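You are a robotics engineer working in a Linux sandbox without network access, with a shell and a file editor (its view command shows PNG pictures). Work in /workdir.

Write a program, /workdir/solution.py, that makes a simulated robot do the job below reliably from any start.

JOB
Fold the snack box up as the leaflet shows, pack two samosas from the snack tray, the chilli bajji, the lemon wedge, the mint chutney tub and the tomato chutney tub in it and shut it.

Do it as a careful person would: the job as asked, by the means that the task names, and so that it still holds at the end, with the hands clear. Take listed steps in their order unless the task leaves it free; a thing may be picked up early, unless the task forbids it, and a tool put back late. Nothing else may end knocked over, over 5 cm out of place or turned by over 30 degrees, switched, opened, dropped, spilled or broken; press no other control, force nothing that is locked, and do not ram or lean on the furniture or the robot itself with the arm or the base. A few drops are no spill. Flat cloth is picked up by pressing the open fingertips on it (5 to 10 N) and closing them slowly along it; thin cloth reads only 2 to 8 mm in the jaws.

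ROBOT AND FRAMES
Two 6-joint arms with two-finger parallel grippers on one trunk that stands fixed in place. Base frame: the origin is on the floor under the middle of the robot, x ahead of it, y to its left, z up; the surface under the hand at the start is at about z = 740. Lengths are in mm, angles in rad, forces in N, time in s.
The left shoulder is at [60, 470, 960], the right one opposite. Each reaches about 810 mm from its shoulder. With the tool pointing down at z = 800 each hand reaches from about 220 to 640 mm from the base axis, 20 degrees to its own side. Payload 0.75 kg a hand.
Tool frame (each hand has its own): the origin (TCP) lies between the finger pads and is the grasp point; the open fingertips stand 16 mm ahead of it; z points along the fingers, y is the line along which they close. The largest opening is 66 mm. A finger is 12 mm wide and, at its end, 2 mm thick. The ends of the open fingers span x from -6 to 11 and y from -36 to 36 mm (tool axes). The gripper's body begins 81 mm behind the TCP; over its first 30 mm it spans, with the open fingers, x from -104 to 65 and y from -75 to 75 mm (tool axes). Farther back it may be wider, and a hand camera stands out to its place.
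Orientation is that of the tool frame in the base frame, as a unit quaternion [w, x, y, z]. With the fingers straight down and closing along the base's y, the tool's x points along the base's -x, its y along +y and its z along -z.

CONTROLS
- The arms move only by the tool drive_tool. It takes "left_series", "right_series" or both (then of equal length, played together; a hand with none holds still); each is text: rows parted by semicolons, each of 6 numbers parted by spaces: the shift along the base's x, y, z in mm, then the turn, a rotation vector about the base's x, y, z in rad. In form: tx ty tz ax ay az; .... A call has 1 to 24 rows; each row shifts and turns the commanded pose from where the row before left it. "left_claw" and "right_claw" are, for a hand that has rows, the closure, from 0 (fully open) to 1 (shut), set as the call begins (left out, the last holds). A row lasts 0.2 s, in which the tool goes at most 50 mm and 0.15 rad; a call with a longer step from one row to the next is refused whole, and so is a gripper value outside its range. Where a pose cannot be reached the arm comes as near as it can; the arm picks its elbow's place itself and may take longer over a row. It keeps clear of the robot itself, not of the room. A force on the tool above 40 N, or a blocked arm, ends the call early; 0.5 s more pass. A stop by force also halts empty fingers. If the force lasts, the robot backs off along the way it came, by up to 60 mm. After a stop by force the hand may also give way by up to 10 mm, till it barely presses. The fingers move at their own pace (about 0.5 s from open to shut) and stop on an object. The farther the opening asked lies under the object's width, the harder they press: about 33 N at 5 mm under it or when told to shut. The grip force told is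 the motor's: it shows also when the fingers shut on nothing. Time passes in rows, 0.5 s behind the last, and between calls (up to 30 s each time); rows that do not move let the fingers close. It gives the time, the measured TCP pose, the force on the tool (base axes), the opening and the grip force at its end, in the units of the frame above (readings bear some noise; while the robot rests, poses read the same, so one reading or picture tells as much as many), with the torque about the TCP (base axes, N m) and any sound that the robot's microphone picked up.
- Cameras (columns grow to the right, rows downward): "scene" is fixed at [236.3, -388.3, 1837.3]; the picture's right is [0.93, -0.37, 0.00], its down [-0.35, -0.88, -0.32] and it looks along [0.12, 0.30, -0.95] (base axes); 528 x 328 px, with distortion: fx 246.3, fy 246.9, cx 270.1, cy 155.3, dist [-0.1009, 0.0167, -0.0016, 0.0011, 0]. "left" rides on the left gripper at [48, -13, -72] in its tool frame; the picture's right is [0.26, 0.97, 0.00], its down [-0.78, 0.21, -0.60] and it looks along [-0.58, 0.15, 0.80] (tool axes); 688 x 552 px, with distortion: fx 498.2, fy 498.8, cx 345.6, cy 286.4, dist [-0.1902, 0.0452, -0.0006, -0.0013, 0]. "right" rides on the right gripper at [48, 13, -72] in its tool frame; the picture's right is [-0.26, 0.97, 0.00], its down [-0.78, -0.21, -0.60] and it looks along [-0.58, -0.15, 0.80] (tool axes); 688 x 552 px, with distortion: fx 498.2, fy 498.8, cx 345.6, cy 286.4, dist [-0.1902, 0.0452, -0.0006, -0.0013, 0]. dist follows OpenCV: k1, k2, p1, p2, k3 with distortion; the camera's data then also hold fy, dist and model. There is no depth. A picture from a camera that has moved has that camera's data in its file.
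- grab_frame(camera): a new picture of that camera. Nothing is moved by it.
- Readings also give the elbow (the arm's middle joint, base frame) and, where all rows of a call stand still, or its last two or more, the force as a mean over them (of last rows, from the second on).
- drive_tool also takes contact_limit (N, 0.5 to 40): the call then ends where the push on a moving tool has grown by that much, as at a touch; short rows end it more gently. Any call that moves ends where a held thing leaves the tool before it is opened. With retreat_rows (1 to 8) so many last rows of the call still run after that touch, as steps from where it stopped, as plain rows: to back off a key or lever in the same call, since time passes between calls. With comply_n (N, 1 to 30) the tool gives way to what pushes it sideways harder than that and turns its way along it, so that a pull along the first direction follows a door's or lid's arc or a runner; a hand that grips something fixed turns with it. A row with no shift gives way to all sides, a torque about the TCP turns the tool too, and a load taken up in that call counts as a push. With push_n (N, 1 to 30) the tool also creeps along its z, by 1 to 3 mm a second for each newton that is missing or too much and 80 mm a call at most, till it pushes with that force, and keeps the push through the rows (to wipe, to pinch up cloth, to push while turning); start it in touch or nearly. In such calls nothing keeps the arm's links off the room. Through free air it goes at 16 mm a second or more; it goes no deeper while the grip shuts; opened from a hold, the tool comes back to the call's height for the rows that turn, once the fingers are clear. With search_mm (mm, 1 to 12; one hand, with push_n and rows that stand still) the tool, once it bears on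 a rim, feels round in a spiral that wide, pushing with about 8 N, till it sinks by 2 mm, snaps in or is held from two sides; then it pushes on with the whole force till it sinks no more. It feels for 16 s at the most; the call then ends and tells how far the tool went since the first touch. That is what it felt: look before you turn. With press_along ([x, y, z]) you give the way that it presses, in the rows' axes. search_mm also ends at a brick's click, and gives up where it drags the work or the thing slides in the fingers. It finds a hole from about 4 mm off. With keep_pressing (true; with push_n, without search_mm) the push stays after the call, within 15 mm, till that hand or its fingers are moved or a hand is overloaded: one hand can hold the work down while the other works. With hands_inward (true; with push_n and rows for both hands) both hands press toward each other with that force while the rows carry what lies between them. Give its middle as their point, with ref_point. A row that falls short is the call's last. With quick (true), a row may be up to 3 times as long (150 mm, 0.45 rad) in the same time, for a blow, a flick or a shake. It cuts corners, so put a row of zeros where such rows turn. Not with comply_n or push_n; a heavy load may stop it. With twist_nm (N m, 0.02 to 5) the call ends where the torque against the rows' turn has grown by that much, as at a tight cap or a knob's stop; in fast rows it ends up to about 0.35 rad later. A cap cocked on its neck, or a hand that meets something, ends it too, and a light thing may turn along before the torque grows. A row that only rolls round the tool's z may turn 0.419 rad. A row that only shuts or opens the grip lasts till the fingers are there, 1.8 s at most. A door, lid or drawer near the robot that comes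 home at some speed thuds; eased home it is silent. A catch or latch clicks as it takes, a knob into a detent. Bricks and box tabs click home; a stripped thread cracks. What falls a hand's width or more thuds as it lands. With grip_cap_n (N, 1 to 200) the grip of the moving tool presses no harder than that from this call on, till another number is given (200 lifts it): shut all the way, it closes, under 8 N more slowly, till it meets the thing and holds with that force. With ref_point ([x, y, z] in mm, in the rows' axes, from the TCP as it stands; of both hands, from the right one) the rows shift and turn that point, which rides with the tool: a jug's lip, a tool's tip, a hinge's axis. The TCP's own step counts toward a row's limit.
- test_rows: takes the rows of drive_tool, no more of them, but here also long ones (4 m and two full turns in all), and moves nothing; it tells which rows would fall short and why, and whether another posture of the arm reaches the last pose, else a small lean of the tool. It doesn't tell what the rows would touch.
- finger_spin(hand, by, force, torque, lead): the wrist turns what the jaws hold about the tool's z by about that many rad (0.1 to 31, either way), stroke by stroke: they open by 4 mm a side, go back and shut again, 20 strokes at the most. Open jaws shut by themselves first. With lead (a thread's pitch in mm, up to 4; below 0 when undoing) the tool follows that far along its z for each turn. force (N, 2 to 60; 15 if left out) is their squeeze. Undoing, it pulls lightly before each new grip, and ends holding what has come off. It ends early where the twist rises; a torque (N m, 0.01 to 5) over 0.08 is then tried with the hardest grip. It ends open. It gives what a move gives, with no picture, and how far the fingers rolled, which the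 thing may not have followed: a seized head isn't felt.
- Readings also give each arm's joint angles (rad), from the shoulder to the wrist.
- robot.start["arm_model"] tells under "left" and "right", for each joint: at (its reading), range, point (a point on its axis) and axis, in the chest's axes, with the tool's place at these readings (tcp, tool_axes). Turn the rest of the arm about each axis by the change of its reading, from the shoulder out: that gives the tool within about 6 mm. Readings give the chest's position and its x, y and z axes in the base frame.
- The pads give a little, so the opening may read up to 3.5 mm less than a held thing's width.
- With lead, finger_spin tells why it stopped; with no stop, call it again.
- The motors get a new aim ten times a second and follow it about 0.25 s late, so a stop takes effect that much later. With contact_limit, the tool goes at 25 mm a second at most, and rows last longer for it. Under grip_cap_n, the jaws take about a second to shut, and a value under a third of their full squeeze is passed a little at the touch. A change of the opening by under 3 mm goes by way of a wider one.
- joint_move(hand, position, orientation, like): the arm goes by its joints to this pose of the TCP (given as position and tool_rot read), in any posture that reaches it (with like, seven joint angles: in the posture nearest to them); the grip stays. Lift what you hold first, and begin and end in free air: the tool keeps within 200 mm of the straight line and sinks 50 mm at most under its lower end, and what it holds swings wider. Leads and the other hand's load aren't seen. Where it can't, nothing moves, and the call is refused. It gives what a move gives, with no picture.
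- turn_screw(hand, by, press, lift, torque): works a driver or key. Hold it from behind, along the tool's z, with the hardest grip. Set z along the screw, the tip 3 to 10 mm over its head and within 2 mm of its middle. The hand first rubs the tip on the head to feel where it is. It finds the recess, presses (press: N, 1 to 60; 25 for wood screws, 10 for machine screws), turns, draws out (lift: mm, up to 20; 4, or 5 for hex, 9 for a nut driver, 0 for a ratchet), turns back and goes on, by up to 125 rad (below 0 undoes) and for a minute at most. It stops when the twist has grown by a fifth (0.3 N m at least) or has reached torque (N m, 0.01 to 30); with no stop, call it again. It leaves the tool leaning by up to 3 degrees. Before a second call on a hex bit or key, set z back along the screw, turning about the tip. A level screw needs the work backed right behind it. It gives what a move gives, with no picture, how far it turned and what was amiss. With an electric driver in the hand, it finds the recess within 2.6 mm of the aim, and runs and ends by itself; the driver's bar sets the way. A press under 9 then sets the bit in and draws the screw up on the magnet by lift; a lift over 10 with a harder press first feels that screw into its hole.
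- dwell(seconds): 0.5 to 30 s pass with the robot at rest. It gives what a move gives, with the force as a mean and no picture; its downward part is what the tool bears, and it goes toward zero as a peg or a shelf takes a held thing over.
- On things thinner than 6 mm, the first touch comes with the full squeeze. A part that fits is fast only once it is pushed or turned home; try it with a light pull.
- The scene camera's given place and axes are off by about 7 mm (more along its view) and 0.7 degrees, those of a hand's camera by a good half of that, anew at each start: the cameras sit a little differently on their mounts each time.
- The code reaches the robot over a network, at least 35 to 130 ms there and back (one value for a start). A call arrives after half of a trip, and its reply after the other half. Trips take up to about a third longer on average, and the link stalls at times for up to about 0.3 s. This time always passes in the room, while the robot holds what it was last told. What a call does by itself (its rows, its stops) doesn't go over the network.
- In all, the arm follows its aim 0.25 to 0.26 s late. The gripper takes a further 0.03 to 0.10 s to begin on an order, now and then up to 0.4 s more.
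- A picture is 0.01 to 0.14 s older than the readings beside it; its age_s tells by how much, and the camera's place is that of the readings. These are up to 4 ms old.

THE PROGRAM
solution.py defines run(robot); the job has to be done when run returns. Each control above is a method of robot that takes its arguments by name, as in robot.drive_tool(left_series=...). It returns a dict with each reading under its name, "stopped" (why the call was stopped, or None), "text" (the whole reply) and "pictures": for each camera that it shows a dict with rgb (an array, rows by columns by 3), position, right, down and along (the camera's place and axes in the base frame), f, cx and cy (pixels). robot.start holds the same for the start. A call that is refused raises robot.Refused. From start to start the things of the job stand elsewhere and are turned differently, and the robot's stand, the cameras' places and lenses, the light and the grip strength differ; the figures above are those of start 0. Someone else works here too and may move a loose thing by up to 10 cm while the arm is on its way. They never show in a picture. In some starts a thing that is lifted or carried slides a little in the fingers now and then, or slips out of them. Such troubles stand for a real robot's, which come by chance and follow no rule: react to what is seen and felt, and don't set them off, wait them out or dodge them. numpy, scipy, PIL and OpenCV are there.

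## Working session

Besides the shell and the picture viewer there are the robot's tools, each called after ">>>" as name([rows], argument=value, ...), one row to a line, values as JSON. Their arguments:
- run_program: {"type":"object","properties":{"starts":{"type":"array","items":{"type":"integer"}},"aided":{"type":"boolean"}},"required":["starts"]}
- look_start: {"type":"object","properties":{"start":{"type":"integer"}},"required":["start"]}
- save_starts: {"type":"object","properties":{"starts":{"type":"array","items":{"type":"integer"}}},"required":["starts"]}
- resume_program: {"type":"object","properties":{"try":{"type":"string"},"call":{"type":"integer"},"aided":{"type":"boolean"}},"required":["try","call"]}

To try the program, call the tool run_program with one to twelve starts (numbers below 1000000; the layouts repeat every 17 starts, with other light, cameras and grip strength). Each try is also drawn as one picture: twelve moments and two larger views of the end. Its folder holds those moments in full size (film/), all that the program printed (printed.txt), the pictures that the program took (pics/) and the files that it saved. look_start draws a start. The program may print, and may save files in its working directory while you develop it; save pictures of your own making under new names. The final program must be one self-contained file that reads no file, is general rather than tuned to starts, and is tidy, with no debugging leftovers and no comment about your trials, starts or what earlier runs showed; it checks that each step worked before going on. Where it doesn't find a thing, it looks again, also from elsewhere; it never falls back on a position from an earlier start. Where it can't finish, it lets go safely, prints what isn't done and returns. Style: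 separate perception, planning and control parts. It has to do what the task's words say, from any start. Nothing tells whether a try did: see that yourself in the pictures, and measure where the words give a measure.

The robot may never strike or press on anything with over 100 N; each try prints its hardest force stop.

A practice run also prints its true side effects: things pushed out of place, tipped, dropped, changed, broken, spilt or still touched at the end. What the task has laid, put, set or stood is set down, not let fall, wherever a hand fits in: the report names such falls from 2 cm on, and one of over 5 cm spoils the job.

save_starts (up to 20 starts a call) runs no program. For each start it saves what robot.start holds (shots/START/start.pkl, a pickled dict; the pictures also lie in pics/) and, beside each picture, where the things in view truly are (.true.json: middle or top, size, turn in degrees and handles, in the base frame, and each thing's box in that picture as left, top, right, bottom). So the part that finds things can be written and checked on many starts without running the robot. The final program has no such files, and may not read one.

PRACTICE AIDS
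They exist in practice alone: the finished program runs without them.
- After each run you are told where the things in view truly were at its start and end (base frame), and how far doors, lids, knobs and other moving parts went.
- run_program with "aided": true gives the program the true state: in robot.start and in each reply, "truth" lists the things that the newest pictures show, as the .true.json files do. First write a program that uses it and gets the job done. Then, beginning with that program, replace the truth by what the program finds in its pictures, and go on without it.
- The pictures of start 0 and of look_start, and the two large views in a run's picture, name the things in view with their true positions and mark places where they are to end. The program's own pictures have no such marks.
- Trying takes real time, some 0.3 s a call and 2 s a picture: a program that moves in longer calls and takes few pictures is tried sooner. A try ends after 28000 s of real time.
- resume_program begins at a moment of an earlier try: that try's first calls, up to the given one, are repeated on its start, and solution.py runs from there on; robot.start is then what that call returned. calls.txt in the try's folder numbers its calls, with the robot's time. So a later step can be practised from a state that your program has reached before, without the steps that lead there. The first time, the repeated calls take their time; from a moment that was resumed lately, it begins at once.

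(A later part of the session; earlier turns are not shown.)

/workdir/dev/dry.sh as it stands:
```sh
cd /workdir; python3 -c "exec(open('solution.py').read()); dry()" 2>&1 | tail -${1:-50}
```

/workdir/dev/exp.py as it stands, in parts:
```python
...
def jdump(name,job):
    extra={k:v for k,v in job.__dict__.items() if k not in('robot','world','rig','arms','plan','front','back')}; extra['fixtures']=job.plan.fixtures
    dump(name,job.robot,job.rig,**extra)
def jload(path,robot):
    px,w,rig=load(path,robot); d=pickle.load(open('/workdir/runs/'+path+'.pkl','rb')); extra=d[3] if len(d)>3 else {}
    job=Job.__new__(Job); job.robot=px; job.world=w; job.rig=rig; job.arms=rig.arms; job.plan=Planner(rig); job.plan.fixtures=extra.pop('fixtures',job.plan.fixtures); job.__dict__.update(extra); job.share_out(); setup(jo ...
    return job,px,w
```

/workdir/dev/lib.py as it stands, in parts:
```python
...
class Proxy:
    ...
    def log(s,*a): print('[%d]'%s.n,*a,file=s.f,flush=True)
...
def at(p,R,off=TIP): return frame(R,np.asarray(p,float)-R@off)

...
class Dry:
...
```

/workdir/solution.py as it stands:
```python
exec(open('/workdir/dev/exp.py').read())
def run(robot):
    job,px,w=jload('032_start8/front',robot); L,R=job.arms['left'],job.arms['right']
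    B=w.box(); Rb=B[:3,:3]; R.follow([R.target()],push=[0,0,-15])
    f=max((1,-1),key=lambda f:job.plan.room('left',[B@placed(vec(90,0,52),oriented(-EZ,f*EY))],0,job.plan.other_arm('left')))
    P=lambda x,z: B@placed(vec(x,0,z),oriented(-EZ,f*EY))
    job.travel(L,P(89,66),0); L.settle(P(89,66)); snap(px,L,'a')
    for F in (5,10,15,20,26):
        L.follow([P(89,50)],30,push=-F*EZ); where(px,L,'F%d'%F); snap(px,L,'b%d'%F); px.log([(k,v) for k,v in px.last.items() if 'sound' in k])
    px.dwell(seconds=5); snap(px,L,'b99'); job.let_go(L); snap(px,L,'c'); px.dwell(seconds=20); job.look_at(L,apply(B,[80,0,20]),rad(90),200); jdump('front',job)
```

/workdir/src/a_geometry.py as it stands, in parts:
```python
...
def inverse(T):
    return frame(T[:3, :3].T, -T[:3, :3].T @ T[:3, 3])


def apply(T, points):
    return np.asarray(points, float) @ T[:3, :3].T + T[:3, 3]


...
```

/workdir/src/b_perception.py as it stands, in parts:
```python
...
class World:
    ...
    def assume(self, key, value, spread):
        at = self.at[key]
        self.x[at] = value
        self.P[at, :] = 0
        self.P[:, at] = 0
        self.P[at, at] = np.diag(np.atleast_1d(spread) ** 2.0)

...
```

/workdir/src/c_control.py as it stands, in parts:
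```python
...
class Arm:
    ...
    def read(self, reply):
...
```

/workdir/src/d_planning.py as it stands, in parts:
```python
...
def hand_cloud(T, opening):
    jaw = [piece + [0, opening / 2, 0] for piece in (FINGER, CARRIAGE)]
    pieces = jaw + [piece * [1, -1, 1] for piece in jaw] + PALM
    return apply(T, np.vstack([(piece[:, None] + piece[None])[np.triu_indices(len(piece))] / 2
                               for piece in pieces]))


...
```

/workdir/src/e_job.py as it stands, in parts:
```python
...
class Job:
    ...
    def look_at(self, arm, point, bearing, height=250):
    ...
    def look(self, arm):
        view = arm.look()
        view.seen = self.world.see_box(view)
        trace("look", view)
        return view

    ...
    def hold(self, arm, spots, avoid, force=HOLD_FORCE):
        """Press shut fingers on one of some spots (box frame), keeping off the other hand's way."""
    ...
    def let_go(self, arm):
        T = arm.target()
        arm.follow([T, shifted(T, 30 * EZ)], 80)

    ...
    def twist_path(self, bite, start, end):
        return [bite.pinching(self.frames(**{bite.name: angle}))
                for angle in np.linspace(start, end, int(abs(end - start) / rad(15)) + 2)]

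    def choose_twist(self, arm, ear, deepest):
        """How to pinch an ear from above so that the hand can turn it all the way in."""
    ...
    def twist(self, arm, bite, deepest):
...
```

```bash
cd /workdir; cat src/c_control.py src/d_planning.py
```

```text
# ======================================================================================
# Control
# ======================================================================================

STIFFNESS = vec(76, 265, 227, 33, 60, 10.4)          # of the joints, N m per rad
SAG = rad([0, 0.168, 0.205, 0.8, 0.765, 0])         # per N m of the arm's weight
PLAY = rad([0.29, 0.093, 0.4, 0.1, 0.05, 0.2])      # how far a joint trails its aim by friction
PLAY_UNDER_LOAD = rad([0, 0.092, 0, 0, 0, 0])       # and how that grows, per N m
ROW_TIME, MOST_ROWS = 0.2, 24


def joint_loads(hand, q, push):
    """Torques on the joints from the arm's weight, and from exerting push at the fingertips."""
    T, points, axes = arm_chain(hand, q)
    top, elbow, wrist = points[1:4]
    masses = [(0.79, top + (elbow - top) * 0.62, 2), (0.32, elbow + (wrist - elbow) * 0.35, 3),
              (0.41, elbow + (wrist - elbow) * 0.83, 4), (0.715, wrist + T[:3, 2] * 99, 6)]
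    weight = np.zeros(6)
    for mass, centre, joints in masses:
        weight[:joints] -= 9.81e-3 * mass * np.cross(axes, centre - points)[:joints, 2]
    return weight, -(np.cross(apply(T, TIP) - points, push) * axes).sum(1) / 1000


class Arm:
    """Leads one soft arm along true poses, making up for its joints' sag, friction and errors."""

    def __init__(self, rig, hand):
        self.rig, self.world, self.hand = rig, rig.world, hand
        self.read(rig.robot.start)
        self.start_afresh()

    def start_afresh(self):
        """At the start and after a stop, the motors' aim is about where the arm stands."""
        self.goal = self.q.copy()                   # where the joints should be
        self.aim = forward(self.hand, self.q)       # what the motors were last told
        self.push = np.zeros(3)                     # force that the fingertips should exert
        self.trend = np.zeros(6)                    # the way each joint last went
        self.trust = 0                              # how often the aim has been checked

    def read(self, reply):
        hand = self.hand
        w, x, y, z = reply[hand + "_tool_rot"]
        angles = np.delete(np.array(reply[hand + "_joint angles"], float), 2)
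        T = frame(Rotation.from_quat([x, y, z, w]).as_matrix(), reply[hand + "_position"])
        q = joints_for(hand, T)
        self.q = angles if q is None or abs(q - angles).max() > 0.2 else q
        self.opening = float(reply[hand + "_gripper_width"])
        self.squeeze = float(reply[hand + "_grip_force"])

    def pose(self):
        return self.world.tool(self.hand, self.q)

    def target(self):
        return self.world.tool(self.hand, self.goal)

    def tip(self):
        return apply(self.pose(), TIP)

    def lag(self):
        """How far the fingertips are from where they should be."""
        return apply(self.target(), TIP) - self.tip()

    def exerted(self):
        """The force that the fingertips exert, reckoned from how far the joints trail."""
        J = np.array([joint_loads(self.hand, self.q, e)[1] / STIFFNESS for e in np.eye(3)]).T
        return self.push + np.linalg.lstsq(J, self.q - self.goal, rcond=None)[0]

    def through(self, stations, speed=200, push=None, claw=None):
        """A move through joint readings; push is a force, or one for each station."""
        pushes = np.broadcast_to(np.zeros(3) if push is None else push, (len(stations), 3))
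        states, cost = [np.r_[self.goal, self.push]], [0.0]
        T = forward(self.hand, self.goal)
        for state in np.c_[np.array(stations), pushes]:
            first = states[-1]
            for u in np.linspace(0, 1, int(abs(state - first)[:6].max() / 0.03) + 2)[1:]:
                states.append(first + (state - first) * u)
                change = states[-1] - states[-2]
                before, T = T, forward(self.hand, states[-1][:6])
                shift, turn = step_between(before, T)
                cost.append(cost[-1] + 1e-6 + max(
                    np.linalg.norm(shift) / (speed * ROW_TIME),
                    np.linalg.norm(turn) / min(0.12, 0.03 + speed * 0.0008),
                    abs(change[:6]).max() / 0.16, np.linalg.norm(change[6:]) / 3.0))
        return Move(self, np.array(states), np.array(cost), claw, speed > 45)

    def along(self, poses, speed=50, push=None, claw=None):
        """A move through true poses in straight lines."""
        stations, pushes = [], []
        wanted = np.broadcast_to(np.zeros(3) if push is None else push, (len(poses), 3))
        before, first = self.target(), self.push
        for T, last in zip(poses, wanted):
            shift, turn = step_between(before, T)
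            count = int(max(np.linalg.norm(shift) / 12, np.linalg.norm(turn) / 0.08)) + 1
            for u in np.linspace(0, 1, count + 1)[1:]:
                stations.append(self.world.readings_for(self.hand, blend(before, T, u)))
                pushes.append(first + (last - first) * u)
            before, first = T, last
        if any(q is None for q in stations):
            raise Trouble("a pose is out of the %s arm's reach" % self.hand)
        return self.through(stations, speed, np.array(pushes), claw)

    def row(self, q, push):
        """The row that brings the joints to q with this push."""
        weight, load = joint_loads(self.hand, q, push)
        before = joint_loads(self.hand, self.goal, self.push)[1]
        play = PLAY + PLAY_UNDER_LOAD * abs(weight + load)
        change = q - self.goal - (load - before) / STIFFNESS
        self.trend = np.clip(self.trend + change / (0.1 * play), -1, 1)
        aim = forward(self.hand, q - SAG * weight - load / STIFFNESS + self.trend * play)
        row = np.concatenate(step_between(self.aim, aim))
        self.aim, self.goal, self.push = aim, q, push
        return " ".join("%.5f" % v for v in row)

    def follow(self, poses, speed=50, push=None, claw=None, **options):
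        return self.rig.play(self.along(poses, speed, push, claw), **options)

    def grip(self, opening, **options):
        return self.rig.play(self.through([self.goal], push=self.push, claw=opening), **options)

    def learn(self):
        """In free air, whatever keeps the tool off its goal is an error in the aim on record."""
        gain = max(1 / (1 + self.trust), 0.4)
        shift, turn = step_between(forward(self.hand, self.goal), forward(self.hand, self.q))
        self.aim = frame(rot(gain * turn) @ self.aim[:3, :3], self.aim[:3, 3] + gain * shift)
        self.goal = self.goal + gain * (self.q - self.goal)
        self.trust += 1

    def settle(self, T, within=1.0, tries=3):
        """Bring the tool to a pose in free air."""
        for _ in range(tries):
            self.learn()
            if np.linalg.norm(self.tip() - apply(T, TIP)) < within:
                break
            self.follow([T], 40)

    def look(self):
        picture = self.rig.robot.grab_frame(camera=self.hand)["pictures"][self.hand]
        q = joints_for(self.hand, given_camera_pose(picture) @ inverse(nominal_mount(self.hand)))
        return View(self.hand, picture, self.q if q is None else q, self.opening)


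class Move:
    """Joint goals and pushes of one arm, with the number of rows that each may be reached in."""

    def __init__(self, arm, states, cost, claw, brisk):
        self.arm, self.states, self.cost, self.claw, self.brisk = arm, states, cost, claw, brisk

    def row(self, share):
        state = np.array([np.interp(share * self.cost[-1], self.cost, c) for c in self.states.T])
        return self.arm.row(state[:6], state[6:])


class Rig:
    """Both arms."""

    def __init__(self, robot, world):
        self.robot, self.world = robot, world
        self.arms = {hand: Arm(self, hand) for hand in HANDS}

    def play(self, *moves, **options):
        """Play moves together; brisk ones begin and end softly."""
        count = int(np.ceil(max(move.cost[-1] for move in moves)))
        marks = np.arange(1.0, count + 1)
        if count > 1 and any(move.brisk for move in moves):
            marks = np.r_[0.35, marks[:-1], count - vec(0.45, 0.15, 0)]
        for move in moves:
            if move.claw is not None:
                options[move.arm.hand + "_claw"] = float(np.clip(1 - move.claw / OPEN, 0, 1))
        for chunk in np.array_split(marks / count, -(-len(marks) // MOST_ROWS)):
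            series = {move.arm.hand + "_series": ";".join(move.row(share) for share in chunk)
                      for move in moves}
            reply = self.robot.drive_tool(**series, **options)
            for arm in self.arms.values():
                arm.read(reply)
            if reply["stopped"] or "short by" in reply["text"]:
                for move in moves:
                    move.arm.start_afresh()
                raise Trouble("an arm was held up (%s)" % (reply["stopped"] or "out of reach"))


# ======================================================================================
# Planning
# ======================================================================================

TAPER = rad(5.6)                # the fingers' inner faces recede from the tips by this angle


def _panel_cloud(outline):
    rim = [np.linspace(a, b, int(np.linalg.norm(b - a) / 7) + 2)[:-1]
           for a, b in zip(outline, np.roll(outline, -1, 0))]
    low, high = outline.min(0), outline.max(0)
    grid = np.mgrid[low[0] + 7:high[0]:14, low[1] + 7:high[1]:14].reshape(2, -1).T
    flat = np.vstack(rim + [grid[inside_polygon(grid, outline)]])
    return np.c_[flat, np.full(len(flat), CARD / 2)]


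PANEL_CLOUDS = {name: _panel_cloud(panel.outline) for name, panel in PANELS.items()}


def box_cloud(frames):
    return np.vstack([apply(T, PANEL_CLOUDS[name]) for name, T in frames.items()])


def hand_cloud(T, opening):
    jaw = [piece + [0, opening / 2, 0] for piece in (FINGER, CARRIAGE)]
    pieces = jaw + [piece * [1, -1, 1] for piece in jaw] + PALM
    return apply(T, np.vstack([(piece[:, None] + piece[None])[np.triu_indices(len(piece))] / 2
                               for piece in pieces]))


def oriented(z, y):
    """Tool axes with the fingers along z, closing as nearly along y as can be."""
    z = unit(z)
    y = unit(y - z * (z @ y))
    return np.array([np.cross(y, z), y, z]).T


def leaning(heading, lean=0.0, roll=0.0):
    """Tool axes with the fingers leaning from straight down toward a heading."""
    return rot_z(heading) @ rot_y(np.pi - lean) @ rot_z(roll)


def placed(point, R, own=TIP):
    """The pose that puts a point of the tool at a point in the room."""
    return frame(R, point - R @ own)


def shifted(T, shift):
    return frame(T[:3, :3], T[:3, 3] + shift)


def drawn_back(T, distance):
    return shifted(T, -distance * T[:3, 2])


def crease_frame(frames, name, along=0.0):
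    """A frame on a panel's crease: x along it, y out along the panel, z the way it folds."""
    panel = PANELS[name]
    return frames[name] @ frame(np.array([panel.axis, panel.out, EZ]).T,
                                panel.pivot + panel.axis * along)


def width_of(name, along):
    """How far a panel reaches from a point on its crease."""
    panel = PANELS[name]
    out = np.arange(0.1, 200, 0.2)
    line = panel.pivot + panel.axis * along + out[:, None] * panel.out
    return out[inside_polygon(line[:, :2], panel.outline)].max()


def kept_angle(deepest):
    """The angle that a crease springs back to after a fold this deep was held a while."""
    return max(0.0, min(deepest - rad(17), 0.63 * deepest - rad(5)))


def crease_moment(angle, kept):
    """The moment, in N mm, that a long crease takes on the way up from where it rests."""
    most = np.interp(angle, rad([17, 36, 60, 90]), [520, 380, 240, 170])
    return most * np.clip((angle - kept) / (rad(17) + 0.55 * kept), 0, 1)


class Bite:
    """A way to have a flap between the jaws.

    The leading finger's tip bears on the flap near its crease and the trailing finger on its
    free edge, so that turning the hand bends the crease without pushing the box away.
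    """

    def __init__(self, name, along, lead, slant, flip, gap=8.0):
        self.name, self.along, self.lead, self.slant, self.flip = name, along, lead, slant, flip
        self.width, self.gap = width_of(name, along), gap
        self.opening = ((self.width - gap) * np.sin(lead - TAPER) + CARD * np.cos(lead))

    def crease(self, frames):
        return crease_frame(frames, self.name, self.along)

    def axes(self, lead, slant=None):
        across = vec(0, -np.sin(lead), np.cos(lead))
        return (rot(across * (self.slant if slant is None else slant))
                @ oriented(-vec(0, np.cos(lead), np.sin(lead)), across * self.flip))

    def trailing_tip(self, opening):
        return TIP - [0, self.flip * opening / 2, 0]

    def holding(self, frames, opening=None, clear=0.0):
        """The pose with the flap in the jaws; if they are wider, the trailing finger stays."""
        R = self.axes(self.lead)
        tip = vec(0, self.gap, CARD / 2) - self.flip * R[:, 1] * (self.opening + clear)
        return self.crease(frames) @ placed(tip, R, self.trailing_tip(opening or self.opening))

    def pinching(self, frames):
        """The pose with the flap between the shut jaws."""
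        return self.crease(frames) @ placed(vec(0, self.gap, 0), self.axes(0.0))

    def pushing(self, frames, lead, overlap, clear=0.0):
        """The pose in which the open jaws' trailing finger bears on the flap from outside."""
        slope = max(0.0, lead - TAPER)
        R = self.axes(lead)
        tip = vec(0, self.width - overlap * np.cos(slope), -CARD / 2 - overlap * np.sin(slope))
        return self.crease(frames) @ placed(tip - self.flip * R[:, 1] * clear, R,
                                            self.trailing_tip(OPEN))


class Planner:
    """Judges poses and finds ways between them."""

    def __init__(self, rig):
        self.rig, self.world = rig, rig.world
        self.fixtures = np.zeros((0, 3))            # points on things that stand about

    def other_arm(self, hand):
        arm = self.rig.arms[OTHER[hand]]
        _, joints, _ = arm_chain(arm.hand, arm.goal)
        forearm = np.linspace(joints[2], joints[3], 8)[:, None] + 35 * np.vstack([np.eye(3), -np.eye(3)])
        return np.vstack([hand_cloud(arm.target(), arm.opening), forearm.reshape(-1, 3)])

    def everything(self, hand):
        return np.vstack([box_cloud(self.world.frames()), self.fixtures, self.other_arm(hand)])

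    def room(self, hand, poses, opening, avoid=None, touch=None):
        """The least room, in mm, along these poses: to the joints' limits and to things.

        The whole hand has to keep off the points in avoid, all but the fingers off those in touch.
        """
        least, before = 60.0, None
        for T in poses:
            q = self.world.readings_for(hand, T)
            if q is None or (before is not None and abs(q - before).max() > 1.6):
                return -100.0
            before = q
            least = min(least, 120 * np.minimum(q - Q_LOW, Q_HIGH - q).min(),
                        2 * body_clearance(forward(hand, q), opening),
                        apply(T, np.vstack(PALM))[:, 2].min() - TABLE_Z)
            if avoid is not None and len(avoid):
                least = min(least, np.min(hand_distances(T, opening, avoid)))
            if touch is not None:
                least = min(least, 2 * hand_distances(T, opening, touch)[1].min())
        return least

    @staticmethod
    def best(choices, score, what):
        """The choice with the highest score, which has to be positive."""
        top, choice = max(((score(c), c) for c in choices), key=lambda pair: pair[0])
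        if top <= 0:
            raise Trouble("found no way to %s (%.0f)" % (what, top))
        return choice

    def _raised(self, hand, T, height):
        inward = unit((shoulder(hand) - T[:3, 3]) * [1, 1, 0])
        for share in (0, 0.4, 0.8, 1.3):
            q = self.world.readings_for(hand, shifted(T, height * (EZ + share * inward)))
            if q is not None and (q > Q_LOW).all() and (q < Q_HIGH).all():
                return q
        return None

    def route(self, arm, T, opening):
        """Joint stations that take the hand to a pose through free air."""
        hand, points = arm.hand, self.everything(arm.hand)
        end = self.world.readings_for(hand, T)
        if end is None:
            raise Trouble("a pose is out of the %s arm's reach" % hand)

        def clearance(q):
            pose = self.world.tool(hand, q)
            return min(min(np.min(hand_distances(pose, w, points)),
                           apply(pose, hand_corners(w))[:, 2].min() - TABLE_Z,
                           3 * body_clearance(forward(hand, q), w)) for w in {arm.opening, opening})

        def spare(stations):
            path = np.vstack([np.linspace(a, b, int(abs(b - a).max() / 0.06) + 2)[1:]
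                              for a, b in zip([arm.goal] + stations, stations)])
            off = [abs(path - q).max(1) * 60 + gap - 2 for q, gap in ends]
            return min(clearance(q) - min(20, a, b) for q, a, b in zip(path, *off))

        ends = [(q, clearance(q)) for q in (arm.goal, end)]
        start, top = arm.target(), (-np.inf, None)
        for first, second in ((0, 0), (0, 50), (50, 0), (50, 50), (0, 110), (110, 0), (110, 110),
                              (180, 180), (260, 260)):
            stations = [self._raised(hand, pose, h) for pose, h in ((start, first), (T, second)) if h]
            if all(q is not None for q in stations):
                top = max(top, (spare(stations + [end]), stations + [end]), key=lambda pair: pair[0])
                if top[0] >= 0:
                    break
        if top[0] < -14:
            raise Trouble("found no free way for the %s hand" % hand)
        return top[1]
```

```bash
cd /workdir; cat src/e_job.py dev/lib.py; cat dev/sh.py dev/last.sh
```

```text
# ======================================================================================
# The job
# ======================================================================================

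HOLD_FORCE = 20.0

# Rolling the front wall with one finger: the angles of its three creases and the hand's lean
# (degrees), the finger's overlap with the free edge, and its forces along and across the card.
ROLL = [(7, 0, 0, 35, 12, 0, 0), (17, 8, 7, 22, 10, 1, 4.5), (36, 8, 7, 14, 10, 1, 3.5),
        (60, 7, 6, 8, 11, 1, 3), (75, 7, 6, 6, 11, 0, 3), (90, 7, 6, 4, 10, 0, 3),
        (93, 20, 12, 0, 10, 0, 8), (93, 42, 11, 0, 10, 0, 6.5), (84, 50, 11, 0, 10, 3, 6),
        (85, 70, 11, 0, 10, 3, 6), (87, 90, 11, 0, 10, 2, 7), (87, 92, 22, 0, 10, 2, 10),
        (87, 92, 40, 0, 10, 0, 8)]


def trace(*words):
    pass


class Job:
    def __init__(self, robot):
        self.robot = robot
        self.world = World(robot.start["pictures"]["scene"])
        self.rig = Rig(robot, self.world)
        self.arms = self.rig.arms
        self.plan = Planner(self.rig)

    # ---- who does what ---------------------------------------------------------------

    def share_out(self):
        """Name the hands and the box's sides after the way the blank lies."""
        front_to_left = self.world.box()[1, 0] > 0
        self.front, self.back = (self.arms[h] for h in (HANDS if front_to_left else HANDS[::-1]))
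        self.near, self.far = "+-" if front_to_left else "-+"
        self.toward_robot = 1 if front_to_left else -1

    def frames(self, base=None, **angles):
        """The panels' frames, were the box or some of its creases elsewhere."""
        return panel_frames(self.world.box() if base is None else base,
                            {**self.world.angles(), **angles})

    # ---- getting about ---------------------------------------------------------------

    def travel(self, arm, T, opening=None):
        stations = self.plan.route(arm, T, arm.opening if opening is None else opening)
        self.rig.play(arm.through(stations, claw=opening))
        arm.learn()

    def park(self, arm):
        self.travel(arm, frame(leaning(0.0), (330, -380 * SIDE[arm.hand], 980)))

    def view_poses(self, arm, point, bearing, height):
        """Poses, fingers about down, from which the camera sees a point toward a bearing."""
        mount = self.world.mount(arm.hand)
        for turn in rad([0, 15, -15, 30, -30, 50, -50]):
            for lean in rad([0, 15, -15]):
                R = leaning(bearing + turn + SIDE[arm.hand] * 0.26, lean)
                sight = R @ mount[:3, :3] @ unit([0, -0.15, 1])
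                eye = point + sight * height / sight[2]
                yield abs(turn) + abs(lean), placed(eye, R, mount[:3, 3])

    def look_at(self, arm, point, bearing, height=250):
        points = self.plan.everything(arm.hand)
        _, T = self.plan.best(
            self.view_poses(arm, point, bearing, height),
            lambda c: (min(self.plan.room(arm.hand, [c[1]], OPEN, points), 25) - 10) / (1 + c[0]),
            "look at the work")
        self.travel(arm, T, OPEN)
        return self.look(arm)

    def look(self, arm):
        view = arm.look()
        view.seen = self.world.see_box(view)
        trace("look", view)
        return view

    # ---- holding the box down --------------------------------------------------------

    def hold(self, arm, spots, avoid, force=HOLD_FORCE):
        """Press shut fingers on one of some spots (box frame), keeping off the other hand's way."""
        box, hand = self.world.box(), arm.hand
        card = box_cloud(self.world.frames())
        avoid = np.vstack([avoid, self.plan.fixtures, card[card[:, 2] > TABLE_Z + 12]])

        def choices():
            for rank, spot in enumerate(spots):
                point = apply(box, np.r_[spot, CARD + 1])
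                heading = np.arctan2(*(point - shoulder(hand))[1::-1])
                for turn in rad([0, 35, -35]):
                    for lean in rad([15, 28, 40]):
                        for roll in rad([0, 60, -60, 120, -120]):
                            yield (3 * rank + 10 * lean + abs(roll),
                                   placed(point, leaning(heading + turn, lean, roll)))

        cost, T = self.plan.best(
            choices(), lambda c: (min(self.plan.room(hand, [c[1]], 0, avoid), 25) - 4) / (20 + c[0]),
            "hold the box down")
        self.travel(arm, shifted(T, 25 * EZ), 0)
        arm.follow([T, T], 60, push=[np.zeros(3), -force * EZ])
        trace("hold", arm)

    def let_go(self, arm):
        T = arm.target()
        arm.follow([T, shifted(T, 30 * EZ)], 80)

    # ---- moving the box --------------------------------------------------------------

    def take_wall(self, arm, wall, alongs, avoid, places=()):
        """Pinch a standing wall from above, so that the box can be taken to some places."""
        frames, box = self.frames(), self.world.box()
        points = np.vstack([self.plan.fixtures, self.plan.other_arm(arm.hand), avoid])

        def score(bite):
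            T = bite.pinching(frames)
            way = [drawn_back(T, 45), T] + [place @ inverse(box) @ T for place in places]
            return min(self.plan.room(arm.hand, way, 30, points, box_cloud(frames)), 25) / (1 + bite.slant ** 2)

        bite = self.plan.best((Bite(wall, along, 0.0, slant, flip, 20) for along, slant, flip
                               in product(alongs, rad([0, 20, -20]), (1, -1))), score, "take the box")
        T = bite.pinching(frames)
        self.travel(arm, drawn_back(T, 45), 30)
        arm.follow([T], 70)
        arm.grip(0)
        trace("wall", arm)

    def carry(self, arm, place, lift=0.0):
        """Take the box, which the hand has by a wall, to a place."""
        T = place @ inverse(self.world.box()) @ arm.target()
        arm.follow([shifted(T, lift * EZ)], 60)
        self.world.x[self.world.at["box"]] = [*place[:2, 3], np.arctan2(place[1, 0], place[0, 0])]
        self.world.loosen("box", [3, 3, 0.03])

    def leave_wall(self, arm):
        arm.grip(26)
        arm.follow([drawn_back(arm.target(), 45)], 90)

    # ---- folding ---------------------------------------------------------------------

    def push_path(self, bite, start, end, kept, clear=0.0):
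        """Poses and forces for pushing a flap on with the trailing finger, fingers about down."""
        poses, forces = [], []
        for angle in np.linspace(start, end, int(abs(end - start) / rad(8)) + 2):
            frames = self.frames(**{bite.name: angle})
            lean, overlap, grab = (np.interp(angle, rad([20, 50, 85]), values) for values in
                                   (rad([12, 10, 4]), (7.5, 9, 13), (4, 3, 0)))
            poses.append(bite.pushing(frames, np.pi / 2 - angle - lean, overlap, clear))
            forces.append(bite.crease(frames)[:3, :3]
                          @ [0, -grab, crease_moment(angle, kept) / (bite.width - 5)])
        return poses, forces

    def choose_push(self, name, arms, alongs, deepest):
        """The arm and the way to push a flap over from where it rests."""
        angle, card = self.world.angle(name), box_cloud(self.world.frames())

        def score(choice):
            arm, bite = choice
            poses = self.push_path(bite, angle, deepest, angle)[0]
            room = self.plan.room(arm.hand, [shifted(poses[0], 35 * EZ)] + poses[::4], OPEN,
                                  self.plan.fixtures, card)
            return min(room, 20) / (1 + bite.slant ** 2)

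        return self.plan.best(((arm, Bite(name, along, 0.0, slant, flip)) for arm, along, slant, flip in
                               product(arms, alongs, rad([0, 18, -18, 32, -32]), (1, -1))),
                              score, "push the " + name)

    def turn_path(self, bite, start, end):
        return [bite.holding(self.frames(**{bite.name: angle}))
                for angle in np.linspace(start, end, int(abs(end - start) / rad(10)) + 2)]

    def way_in(self, bite):
        frames, wide = self.frames(), bite.opening + 18
        return [drawn_back(bite.holding(frames, wide, clear), back)
                for back, clear in ((40, 7), (6, 4), (0, 0.5))]

    def choose_bite(self, name, arms, alongs, deepest):
        """The arm and the bite that fold a flap, as it stands on the table, with most room."""
        frames, angle = self.frames(), self.world.angle(name)
        card = box_cloud(frames)

        def choices():
            for along, slant, lead, flip in product(alongs, rad([0, 18, -18, 36, -36]), rad([25, 35, 45]), (1, -1)):
                for gap in range(8, int(width_of(name, along)) - 14, 2):
                    bite = Bite(name, along, lead, slant, flip, gap)
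                    if apply(bite.holding(frames), hand_corners(bite.opening))[:, 2].min() > TABLE_Z + 1:
                        yield from ((arm, bite) for arm in arms)
                        break

        def score(choice):
            arm, bite = choice
            entry = self.way_in(bite)[::2]
            rest = self.turn_path(bite, angle, rad(70))[::2] + self.push_path(bite, rad(70), deepest)[0][::3]
            room = min(self.plan.room(arm.hand, entry, bite.opening + 18, self.plan.fixtures, card),
                       self.plan.room(arm.hand, entry[1:] + rest, bite.opening, self.plan.fixtures))
            return min(room, 20) * (bite.width - bite.gap) / (1 + bite.lead ** 2 + bite.slant ** 2)

        return self.plan.best(choices(), score, "take hold of the " + name)

    def twist_path(self, bite, start, end):
        return [bite.pinching(self.frames(**{bite.name: angle}))
                for angle in np.linspace(start, end, int(abs(end - start) / rad(15)) + 2)]

    def choose_twist(self, arm, ear, deepest):
        """How to pinch an ear from above so that the hand can turn it all the way in."""
        upward = np.sign(crease_frame(self.frames(), ear)[2, 0])

        def score(bite):
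            poses = self.twist_path(bite, self.world.angle(ear), deepest)
            room = self.plan.room(arm.hand, [drawn_back(poses[0], 35)] + poses, 0, self.plan.fixtures)
            return min(room, 30) / (1 + 3 * np.cos(bite.slant) ** 2)

        return self.plan.best((Bite(ear, 6 * upward, 0.0, -slant * upward, flip, 33) for slant, flip
                               in product(rad([90, 78, 102]), (1, -1))), score, "turn the " + ear)

    def twist(self, arm, bite, deepest):
        ear = bite.name
        poses = self.twist_path(bite, self.world.angle(ear), deepest)
        self.travel(arm, drawn_back(poses[0], 35), 24)
        arm.follow(poses[:1], 70)
        arm.grip(0)
        arm.follow(poses, 120)
        trace("turned", arm)
        trace("look", arm.look())
        self.robot.dwell(seconds=7)
        kept = kept_angle(deepest)
        arm.follow(self.twist_path(bite, deepest, kept), 120)
        arm.grip(24)
        arm.follow([drawn_back(arm.target(), 35)], 90)
        self.world.assume(ear, kept, rad(6))

    # ---- the double front wall -------------------------------------------------------

    def roll_path(self, bite, steps):
        poses, forces = [], []
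        for front, top, inner, lean, overlap, grab, force in steps:
            frames = self.frames(front=rad(front), top=rad(top), inner=rad(inner))
            poses.append(bite.pushing(frames, rad(90 - front - top - inner - lean), overlap))
            forces.append(bite.crease(frames)[:3, :3] @ [0, -grab, force])
        return poses, forces

    def choose_roll(self):
        card = box_cloud(self.world.frames())

        def score(bite):
            poses = self.roll_path(bite, ROLL)[0]
            way = [shifted(poses[0], self.world.box()[:3, :3] @ [25, 0, 30])] + poses
            return min(self.plan.room(self.front.hand, way, OPEN, self.plan.fixtures), 25) / (1 + bite.slant ** 2)

        return self.plan.best((Bite("inner", 0.0, 0.0, slant, flip) for slant, flip in
                               product(rad([0, 15, -15]), (1, -1))), score, "roll the front wall")
import glob,pickle,json,sys,os
for _f in sorted(glob.glob('/workdir/src/[a-e]_*.py')): exec(compile(open(_f).read(),_f,'exec'))
np.set_printoptions(precision=2,suppress=True,linewidth=200)
def overlay(view):
    im=(255*(view.rgb/255.)**0.7).astype(np.uint8).copy(); e=getattr(view,'edges',None)
    if e is not None:
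        for p,a,c,cl in zip(e['uv'],view.agree,e['on_card'],e['clear']):
            if cl: cv2.circle(im,tuple(np.round(p*16).astype(int)),16 if view.camera!='scene' else 6,((0,255,255) if a else (255,0,255)) if c else ((0,200,0) if a else (255,0,0)),-1,cv2.LINE_AA,4)
    return im
def sheet(ims,cols,path='/workdir/v/a.png',scale=1):
    ims=[cv2.resize(i,None,fx=scale,fy=scale,interpolation=cv2.INTER_AREA) if scale!=1 else i for i in ims]
    H=max(i.shape[0] for i in ims);W=max(i.shape[1] for i in ims); S=np.zeros((H*-(-len(ims)//cols),W*cols,3),np.uint8)
    for k,i in enumerate(ims): S[k//cols*H:k//cols*H+i.shape[0],k%cols*W:k%cols*W+i.shape[1]]=i
    cv2.imwrite(path,S[:,:,::-1])
import time
SHORT=lambda n:n.replace('snack box ','').replace('right ','R').replace('left ','L').replace(' wall','').replace(' ','')
class Proxy:
    "logs calls; keeps the newest truth"
    def __init__(s,robot,n=0): s.r=robot; s.start=robot.start; s.Refused=robot.Refused; s.n=n; s.truth={}; s.f=open('dbg.txt','w'); s.last=robot.start; s.take(robot.start); s.t0=time.time()
    def take(s,r):
        t=r.get('truth'); t=t['things'] if isinstance(t,dict) else (t or []); s.fresh=[]
        for k in t:
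            n=k['name']; n=n+'2' if n in s.fresh else n
            s.truth[n]=k; s.fresh.append(n)
    def __getattr__(s,m):
        if m.startswith('__'): raise AttributeError(m)
        def f(**kw):
            r=getattr(s.r,m)(**kw); s.n+=1; s.take(r)
            if 't' in r: s.last=r
            for l in r['text'].split('\n'):
                if l and not l.startswith(('left_','right_','t:','chest','taken')) and 'allow' not in l: s.log('   !',l[:230])
            return r
        return f
    def log(s,*a): print('[%d]'%s.n,*a,file=s.f,flush=True)
    def state(s):
        b=s.truth.get('snack box',{})
        return ('box %s %s tilt %s | '%(b.get('centre'),b.get('yaw'),b.get('tilt')))+' '.join('%s=%.1f'%(SHORT(n),s.truth[n]['now']) for n in s.fresh if 'now' in s.truth[n] and abs(s.truth[n]['now'])>0.15)
def truebox(px):
    b=px.truth['snack box']; return vec(*b['centre'][:2],rad(b['yaw']-90))
def save(name,view): cv2.imwrite(name+'.jpg',overlay(view)[:,:,::-1])
def tool_axes(z,y):
    z=unit(z); y=unit(np.asarray(y,float)-z*(z@y)); return np.array([np.cross(y,z),y,z]).T
def at(p,R,off=TIP): return frame(R,np.asarray(p,float)-R@off)

def dump(name,px,rig,**extra):
    pickle.dump((px.n,rig.world.__dict__,{h:{k:v for k,v in a.__dict__.items() if k not in('rig','world')} for h,a in rig.arms.items()},extra),open(name+'.pkl','wb')); px.log('checkpoint',name)
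def load(path,robot):
    d=pickle.load(open('/workdir/runs/'+path+'.pkl','rb')); n,wd,ad=d[:3]; px=Proxy(robot,n); w=World.__new__(World); w.__dict__=wd
    rig=Rig.__new__(Rig); rig.robot=px; rig.world=w; rig.arms={}
    for h in ad: a=rig.arms[h]=Arm.__new__(Arm); a.__dict__=dict(ad[h],rig=rig,world=w)
    return px,w,rig
def where(px,a,tag,off=TIP):
    Bi=inverse(a.world.box()); p=apply(Bi@a.pose(),off); px.log(tag,a.hand[0],'tip',p.round(1),'err',(p-apply(Bi@a.target(),off)).round(1),'turn',np.degrees(Bi[:3,:3]@step_between(a.target(),a.pose())[1]).round(1),'ex',(Bi[:3,:3]@a.exerted()).round(1),'w',a.opening,'sq',getattr(a,'squeeze',0))
def snap(px,a,name,fit=False):
    v=a.look()
    if fit: a.world.see_box(v)
    save(name,v); px.log(name,px.state()); return v
def fly(a,T,claw=None):
    a.rig.play(a.through([a.world.readings_for(a.hand,T)],claw=claw)); a.learn()
def up(T,d): return frame(T[:3,:3],T[:3,3]+[0,0,d])
def back(T,d): return frame(T[:3,:3],T[:3,3]-T[:3,2]*d)
def fork(C,W,s,lead,lean,flip,opening=None):
    "C: crease frame (x axis, y out, z normal; origin mid-thickness). returns pose, opening"
    z=-vec(0,np.cos(lead),np.sin(lead)); n=vec(0,-np.sin(lead),np.cos(lead))
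    w=max((W-s)*(np.sin(lead)-0.098*np.cos(lead))+CARD*np.cos(lead),CARD)
    R=rot(n*lean)@tool_axes(z,n*flip)
    return C@at(vec(0,s,CARD/2)-n*w/2+n*((opening or w)-w)/2,R),w
def crease(F,name,along):
    p=PANELS[name]; return F[name]@frame(np.array([p.axis,p.out,EZ]).T,p.pivot+p.axis*along)

class Dry:
    "offline stand-in: checks reach and keep-out only"
    Refused=Exception
    def __init__(s): s.start={'text':'','t':0}; s.rows=0
    def dwell(s,**k): return {'text':''}
def dry():
    global snap,dump,where
    snap=lambda *a,**k:None; dump=lambda *a,**k:None; where=lambda *a,**k:None
    Proxy.log=lambda s,*a:print(*a); Arm.learn=lambda s:None; Job.look=lambda s,a:None; Arm.look=lambda s:None
    def play(rig,*moves,**o):
        for m in moves:
            a=m.arm
            if m.claw is not None: a.opening=m.claw
            Ts=[a.world.tool(a.hand,q) for q in m.states[:,:6]]; Q=m.states[:,:6]
            lim=np.minimum(Q-Q_LOW,Q_HIGH-Q).min(0); body=min(body_clearance(forward(a.hand,q),a.opening) for q in Q); low=min(apply(T,hand_corners(a.opening))[:,2].min() for T in Ts)-740
            import inspect; ln=[f.lineno for f in inspect.stack() if f.function=='run'][0]
            print('line',ln,a.hand[0],'rows %d'%m.cost[-1],'q',Q[-1],'body %.0f low %.0f'%(body,low),'<<<< LIMIT' if lim.min()<0 else '','<<<< BODY' if body<4 else '','<<<< TABLE' if low<-1 else '')
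            a.goal=a.q=Q[-1]; a.push=m.states[-1,6:]
    Rig.play=play
    os.chdir('/tmp'); run(Dry())
import sys,glob,cv2,numpy as np,os
# sh.py [run] cols scale names...
a=sys.argv[1:]
d=sorted(glob.glob('/workdir/runs/*'))[-1]
if not a[0].isdigit(): d=glob.glob('/workdir/runs/'+a.pop(0)[1:]+'*')[0]
cols=int(a[0]); sc=float(a[1]); ims=[]
for n in a[2:]:
    for f in sorted(glob.glob(d+'/'+n+('' if '.' in n else '.jpg'))):
        i=cv2.resize(cv2.imread(f),None,fx=sc,fy=sc,interpolation=cv2.INTER_AREA if sc<1 else cv2.INTER_CUBIC); cv2.putText(i,os.path.basename(f)[:-4],(4,16),0,.55,(0,255,255),1,cv2.LINE_AA); ims.append(i)
H=max(i.shape[0] for i in ims);W=max(i.shape[1] for i in ims); S=np.zeros((H*-(-len(ims)//cols),W*cols,3),np.uint8)
for k,i in enumerate(ims): S[k//cols*H:k//cols*H+i.shape[0],k%cols*W:k%cols*W+i.shape[1]]=i
cv2.imwrite('/workdir/v/a.png',S); print(S.shape)
#!/bin/bash
# show the newest run's log
d=$(ls -d /workdir/runs/* | tail -1); echo $d; cut -c1-${2:-220} $d/dbg.txt | tail -${1:-60}; tail -5 $d/printed.txt
```

```bash
cd /workdir; for r in 026 027 029 030 032; do echo "=== $r"; cat runs/${r}_start8/solution.py; done; ls runs/033_start8
```

```text
=== 026
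exec(open('/workdir/dev/exp.py').read())
def run(robot):
    job,px,w=jload('025_start8/far',robot); L,R=job.arms['left'],job.arms['right']; D=rad(145)
    ears=['front ear+','front ear-']; bites=[job.choose_twist(L,e,D) for e in ears]
    job.hold(R,[(-40,0),(-65,0)],np.vstack([hand_cloud(T,24) for b in bites for T in job.twist_path(b,0,D)]))
    for b in bites:
        job.twist(L,b,D); job.look(L)
    job.look_at(L,apply(w.box(),[110,0,20]),rad(-90),200); jdump('ears',job)
=== 027
exec(open('/workdir/dev/exp.py').read())
def run(robot):
    job,px,w=jload('026_start8/ears',robot); L,R=job.arms['left'],job.arms['right']
    job.let_go(R)
    bite=job.choose_roll(); poses,forces=job.roll_path(bite,ROLL); B=w.box()[:3,:3]; px.log(bite.flip,bite.slant)
    job.travel(L,shifted(poses[0],B@[25,0,30]),OPEN); job.look(L); poses,forces=job.roll_path(bite,ROLL)
    L.follow([shifted(poses[0],B@[20,0,2])]); L.learn()
    job.take_wall(R,'side+',[0,20],hand_cloud(poses[0],OPEN)); T=R.target()
    R.follow([shifted(T,20*EZ)],50); snap(px,L,'a0')
    L.follow([shifted(poses[0],1*EZ)],40); snap(px,L,'a1'); where(px,L,'under')
    R.follow([shifted(T,3*EZ)],50); job.leave_wall(R); snap(px,L,'a2')
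    job.hold(R,[(-55,0),(-75,0)],np.vstack([hand_cloud(T,OPEN) for T in poses]),25); snap(px,L,'a3'); jdump('under',job)
    R.follow([R.target()],push=B@[4,0,-25])
    for k in range(1,len(poses)):
        L.follow([poses[k]],40,push=forces[k]); where(px,L,str(ROLL[k][:3])); snap(px,L,'b%d'%k)
    px.dwell(seconds=5); jdump('rolled',job)
    p,f=job.roll_path(bite,[(91,91,15,0,9,0,4),(90,70,15,0,9,0,2),(80,53,15,0,9,0,1),(50,53,15,0,9,0,0)]); L.follow(p,50,push=f); L.follow([shifted(p[-1],30*EZ)]); snap(px,L,'c'); jdump('loose',job)
=== 029
exec(open('/workdir/dev/exp.py').read())
def run(robot):
    job,px,w=jload('027_start8/under',robot); L,R=job.arms['left'],job.arms['right']
    bite=Bite('inner',0,0,0,-1); poses,forces=job.roll_path(bite,ROLL); B=w.box(); Rb=B[:3,:3]
    for k in range(1,len(poses)):
        L.follow([poses[k]],40,push=forces[k])
        if k>4: where(px,L,str(ROLL[k][:3])); snap(px,L,'a%d'%k)
    px.dwell(seconds=5)
    p,f=job.roll_path(bite,[(87,88,20,0,10,0,3),(80,65,20,0,10,0,2),(60,55,20,0,10,0,0)]); L.follow(p,50,push=f); L.follow([shifted(p[-1],30*EZ)]); snap(px,L,'c'); jdump('loose',job)
    Rt=min((Rb@oriented(-EZ,f*EX) for f in (1,-1)),key=lambda M:np.linalg.norm(rotvec(M@L.pose()[:3,:3].T)))
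    P=lambda xin,z,op: placed(apply(B,[xin+op/2,0,z]),Rt)
    L.follow([P(135,110,42),P(135,76,42)],80,claw=42); L.learn()
    steps=[(84,72,42,-1,-1),(63,58,42,0,-3),(61,44,42,3,-6),(64,33,42,4,-7),(71,25,42,4,-6),(74,23,30,4,-6),(80,19,22,4,-5),(86,16,14,3,-4),(88.2,15,10,1,-4)]
    for k,(x,z,op,fx,fz) in enumerate(steps):
        L.follow([P(x,z,op)],40,push=Rb@[fx,0,fz],claw=op if op>10 else 0); where(px,L,str((x,z,op))); snap(px,L,'b%d'%k)
    px.log(list(px.last)); px.dwell(seconds=3); L.follow([L.target()],claw=30); L.follow([shifted(L.target(),70*EZ)],80); snap(px,L,'d'); jdump('front',job)
=== 030
exec(open('/workdir/dev/exp.py').read())
def run(robot):
    job,px,w=jload('029_start8/loose',robot); L,R=job.arms['left'],job.arms['right']
    B=w.box(); Rb=B[:3,:3]; R.follow([R.target()],push=[0,0,-22])
    f=min((1,-1),key=lambda f:np.linalg.norm(rotvec(Rb@oriented(-EZ,f*EX)@L.pose()[:3,:3].T)))
    def P(x,z,op,b): return B@placed(vec(x,0,z),rot_y(-rad(b))@oriented(-EZ,f*EX),TIP-[0,f*op/2,0])
    L.follow([P(135,110,52,0),P(135,78,52,0)],80,claw=52); L.learn()
    steps=[(84,76,52,0,-1,-1),(57,62,52,0,0,-3),(54,50,52,0,2,-6),(55,38,52,0,2,-12),(61,27,46,0,3,-9),(67,20,36,6,3,-5),(74,15,28,10,3,-1),(82,14,20,12,2,3),(86.5,14,15,12,0,3),(86.5,14,14,12,0,0),(86.5,12,14,12,0,-10)]
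    for k,(x,z,op,b,fx,fz) in enumerate(steps):
        L.follow([P(x,z,op,b)],40,push=Rb@[fx,0,fz],claw=op if op>14 else 0); where(px,L,str((x,z,op)),TIP-[0,f*L.opening/2,0]); snap(px,L,'b%d'%k)
        if k==6: jdump('ride',job)
    px.dwell(seconds=3); L.follow([L.target()],claw=30); L.follow([shifted(L.target(),70*EZ)],80); snap(px,L,'d'); jdump('front',job)
=== 032
exec(open('/workdir/dev/exp.py').read())
def run(robot):
    job,px,w=jload('031_start8/front',robot); L,R=job.arms['left'],job.arms['right']
    B=w.box(); Rb=B[:3,:3]; f=1
    f=max((1,-1),key=lambda f:job.plan.room('left',[B@placed(vec(90,0,14),oriented(-EZ,f*EX))],30))
    def P(x,z,op,b=0): return B@placed(vec(x,0,z),rot_y(-rad(b))@oriented(-EZ,f*EX),TIP-[0,f*op/2,0])
    job.travel(L,P(76,70,36),36); snap(px,L,'a'); L.follow([P(78,15,36)],60); L.learn(); R.follow([R.target()],push=Rb@[-5,0,-25]); jdump('in',job)
    for F in (0,3,6,9,12,15,18):
        L.follow([P(87,15,36)],30,push=Rb@[F,0,-F*.4]); where(px,L,'F%d'%F,TIP-[0,f*18,0]); snap(px,L,'b%d'%F)
    px.dwell(seconds=2); snap(px,L,'c'); L.follow([P(80,15,36)],30); snap(px,L,'d'); L.follow([P(78,70,36)],60); px.dwell(seconds=10); snap(px,L,'e'); jdump('front',job)
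293.jpg
a.jpg
b10.jpg
b15.jpg
b20.jpg
b26.jpg
b5.jpg
b99.jpg
c.jpg
calls.txt
dbg.txt
film
film.png
front.pkl
pics
printed.txt
solution.py
```

```bash
cd /workdir; cat > solution.py <<'E'
exec(open('/workdir/dev/exp.py').read())
def run(robot):
    job,px,w=jload('033_start8/front',robot); L,R=job.arms['left'],job.arms['right']; D=rad(145)
    for n in ('front','top','inner'): w.assume(n,rad(90),rad(1))
    for n in ('side+','side-','front ear+','front ear-'): w.assume(n,rad(90),rad(1))
    for k,t in px.truth.items(): px.log(k,t.get('centre'),t.get('size'))
    job.let_go(R)
    ears=['back ear+','back ear-']; bites=[job.choose_twist(R,e,D) for e in ears]
    job.look_at(R,apply(w.box(),[-110,0,20]),rad(90),250)
    job.hold(L,[(45,0),(60,0)],np.vstack([hand_cloud(T,24) for b in bites for T in job.twist_path(b,0,D)]))
    for b in bites:
        job.twist(R,b,D); job.look(R)
    job.look_at(R,apply(w.box(),[-300,0,0]),rad(90),250); jdump('bears',job)
E
dev/dry.sh 60 | cut -c1-170 | tail -40
```

```text
Traceback (most recent call last):
  File "<string>", line 1, in <module>
    exec(open('solution.py').read()); dry()
                                      ~~~^^
  File "<string>", line 90, in dry
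  File "<string>", line 10, in run
  File "/workdir/src/e_job.py", line 97, in hold
    cost, T = self.plan.best(
              ~~~~~~~~~~~~~~^
  File "/workdir/src/d_planning.py", line 167, in best
    raise Trouble("found no way to %s (%.0f)" % (what, top))
Trouble: found no way to hold the box down (-0)
line 7 r rows 6 q [0.76 0.64 1.79 1.22 0.48 2.3 ] body 72 low 1   
line 9 r rows 38 q [ 0.78  0.33  1.53 -0.02  1.25 -1.08] body 73 low 13   
```

```bash
cd /workdir; cat > /tmp/t.py <<'E'
exec(open('/workdir/dev/exp.py').read())
os.chdir('/tmp')
job,px,w=jload('033_start8/front',Dry()); L,R=job.arms['left'],job.arms['right']; D=rad(145)
for n in ('front','top','inner','side+','side-','front ear+','front ear-'): w.assume(n,rad(90),rad(1))
ears=['back ear+','back ear-']; bites=[job.choose_twist(R,e,D) for e in ears]
Bi=inverse(w.box())
for b in bites:
    c=apply(Bi,np.vstack([hand_cloud(T,24) for T in job.twist_path(b,0,D)])); print(b.name,b.slant,b.flip,c.min(0),c.max(0))
print(w.x[w.at['box']])
E
python3 /tmp/t.py; cat shots/8/pics/*scene.true.json 2>/dev/null | head -c 1500; ls shots/8 shots/8/pics
```

```text
back ear+ -1.5707963267948966 1 [-246.95  -57.62   31.8 ] [ 45.39 171.6  272.8 ]
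back ear- 1.5707963267948966 1 [-190.8  -186.31   31.8 ] [ -2.12   0.79 272.8 ]
[374.29  34.33   1.55]
{"time_s": 0.0, "things": [{"name": "snack box", "centre": [422.0, 31.0, 741.0], "size": [193.0, 193.0, 3.0], "yaw": 177.0, "tilt": 0, "foot_top_z": [740.0, 743.0], "box": [221, 122, 299, 195]}, {"name": "samosa", "centre": [569.0, 425.0, 762.0], "size": [57.0, 52.0, 37.0], "yaw": 92.0, "tilt": 0, "foot_top_z": [744.0, 781.0], "box": [134, 195, 150, 211]}, {"name": "snack box inside", "top": [422.0, 29.0, 743.0], "size": [166.0, 156.0], "yaw": 177.0}, {"name": "samosa", "centre": [505.0, 446.0, 762.0], "size": [57.0, 52.0, 37.0], "yaw": 152.0, "tilt": 0, "foot_top_z": [744.0, 781.0], "box": [142, 216, 157, 234]}, {"name": "chilli bajji", "centre": [412.0, 405.0, 756.0], "size": [88.0, 28.0, 25.0], "yaw": -178.0, "tilt": 0, "foot_top_z": [744.0, 769.0]}, {"name": "lemon wedge", "centre": [405.0, 462.0, 755.0], "size": [56.0, 23.0, 23.0], "yaw": -168.0, "tilt": 0, "foot_top_z": [744.0, 767.0], "box": [157, 244, 168, 255]}, {"name": "mint chutney tub", "centre": [642.0, -427.0, 755.0], "size": [50.0, 50.0, 31.0], "yaw": 151.0, "tilt": 0, "foot_top_z": [740.0, 771.0], "box": [297, 36, 311, 50]}, {"name": "tomato chutney tub", "centre": [315.0, -388.0, 755.0], "size": [50.0, 50.0, 31.0], "yaw": 179.0, "tilt": 0, "foot_top_z": [740.0, 771.0], "box": [354, 93, 368, 107]}, {"name": "snack box right back ear", "centre": [295.0, -83.0, 741.0], "handles": [[298.0, -104.0, 741.0]], "moves": "turns", "axis": [-1.0, 0.05, 0.0], "pivot": [296.0, -56.0, 741.0], "now": 0.0, "shut_open": [90.0shots/8:
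pics
start.pkl

shots/8/pics:
000_left.json
000_left.png
000_left.true.json
000_right.json
000_right.png
000_right.true.json
000_scene.json
000_scene.png
000_scene.true.json
```

```bash
cd /workdir; cat > solution.py <<'E'
exec(open('/workdir/dev/exp.py').read())
def run(robot):
    job,px,w=jload('033_start8/front',robot); L,R=job.arms['left'],job.arms['right']; D=rad(145)
    for n in ('front','top','inner'): w.assume(n,rad(90),rad(1))
    for n in ('side+','side-','front ear+','front ear-'): w.assume(n,rad(90),rad(1))
    job.let_go(R)
    ears=['back ear+','back ear-']; bites=[job.choose_twist(R,e,D) for e in ears]
    job.look_at(R,apply(w.box(),[-110,0,20]),rad(90),250)
    job.hold(L,[(45,-40),(55,-55),(45,40)],np.vstack([hand_cloud(T,24) for b in bites for T in job.twist_path(b,0,D)]))
    for b in bites:
        job.twist(R,b,D); job.look(R)
    job.look_at(R,apply(w.box(),[-300,0,0]),rad(90),250); jdump('bears',job)
E
dev/dry.sh 60 | cut -c1-170 | tail -40
```

```text
line 6 r rows 6 q [0.76 0.64 1.79 1.22 0.48 2.3 ] body 72 low 1   
line 8 r rows 38 q [ 0.78  0.33  1.53 -0.02  1.25 -1.08] body 73 low 13   
line 9 l rows 5 q [ 1.02  0.56  1.76 -0.27  0.57  1.9 ] body 65 low 28   
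line 9 l rows 8 q [ 1.02  0.62  1.76 -0.29  0.52  1.93] body 65 low 3   
line 11 r rows 29 q [ 1.06  0.48  1.72 -0.02  0.91  2.73] body 44 low 67   
line 11 r rows 2 q [ 1.06  0.55  1.74 -0.02  0.82  2.73] body 29 low 32   
line 11 r rows 0 q [ 1.06  0.55  1.74 -0.02  0.82  2.73] body 29 low 32   
line 11 r rows 21 q [ 1.08  0.74  1.38 -0.03  0.99  0.12] body 29 low 32   
look None
line 11 r rows 8 q [ 1.02  0.68  1.49 -0.02  0.94  1.09] body 43 low 32   
line 11 r rows 0 q [ 1.02  0.68  1.49 -0.02  0.94  1.09] body 64 low 32   
line 11 r rows 1 q [ 1.02  0.61  1.48 -0.02  1.02  1.09] body 64 low 32   
line 11 r rows 14 q [ 0.75  0.88  0.97 -0.02  1.25 -0.82] body 65 low 67   
line 11 r rows 2 q [ 0.75  0.93  0.99 -0.02  1.18 -0.82] body 212 low 32   
line 11 r rows 0 q [ 0.75  0.93  0.99 -0.02  1.18 -0.82] body 212 low 32   
line 11 r rows 21 q [ 0.84  1.07  0.72 -0.02  1.32  1.8 ] body 190 low 32   
look None
line 11 r rows 8 q [ 0.82  0.93  1.   -0.02  1.18  0.76] body 190 low 32   
line 11 r rows 0 q [ 0.82  0.93  1.   -0.02  1.18  0.76] body 191 low 32   
line 11 r rows 1 q [ 0.82  0.88  0.98 -0.02  1.25  0.76] body 191 low 32   
line 12 r rows 14 q [ 0.37  0.02  2.03 -0.02  1.06 -1.49] body 131 low 67   
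```

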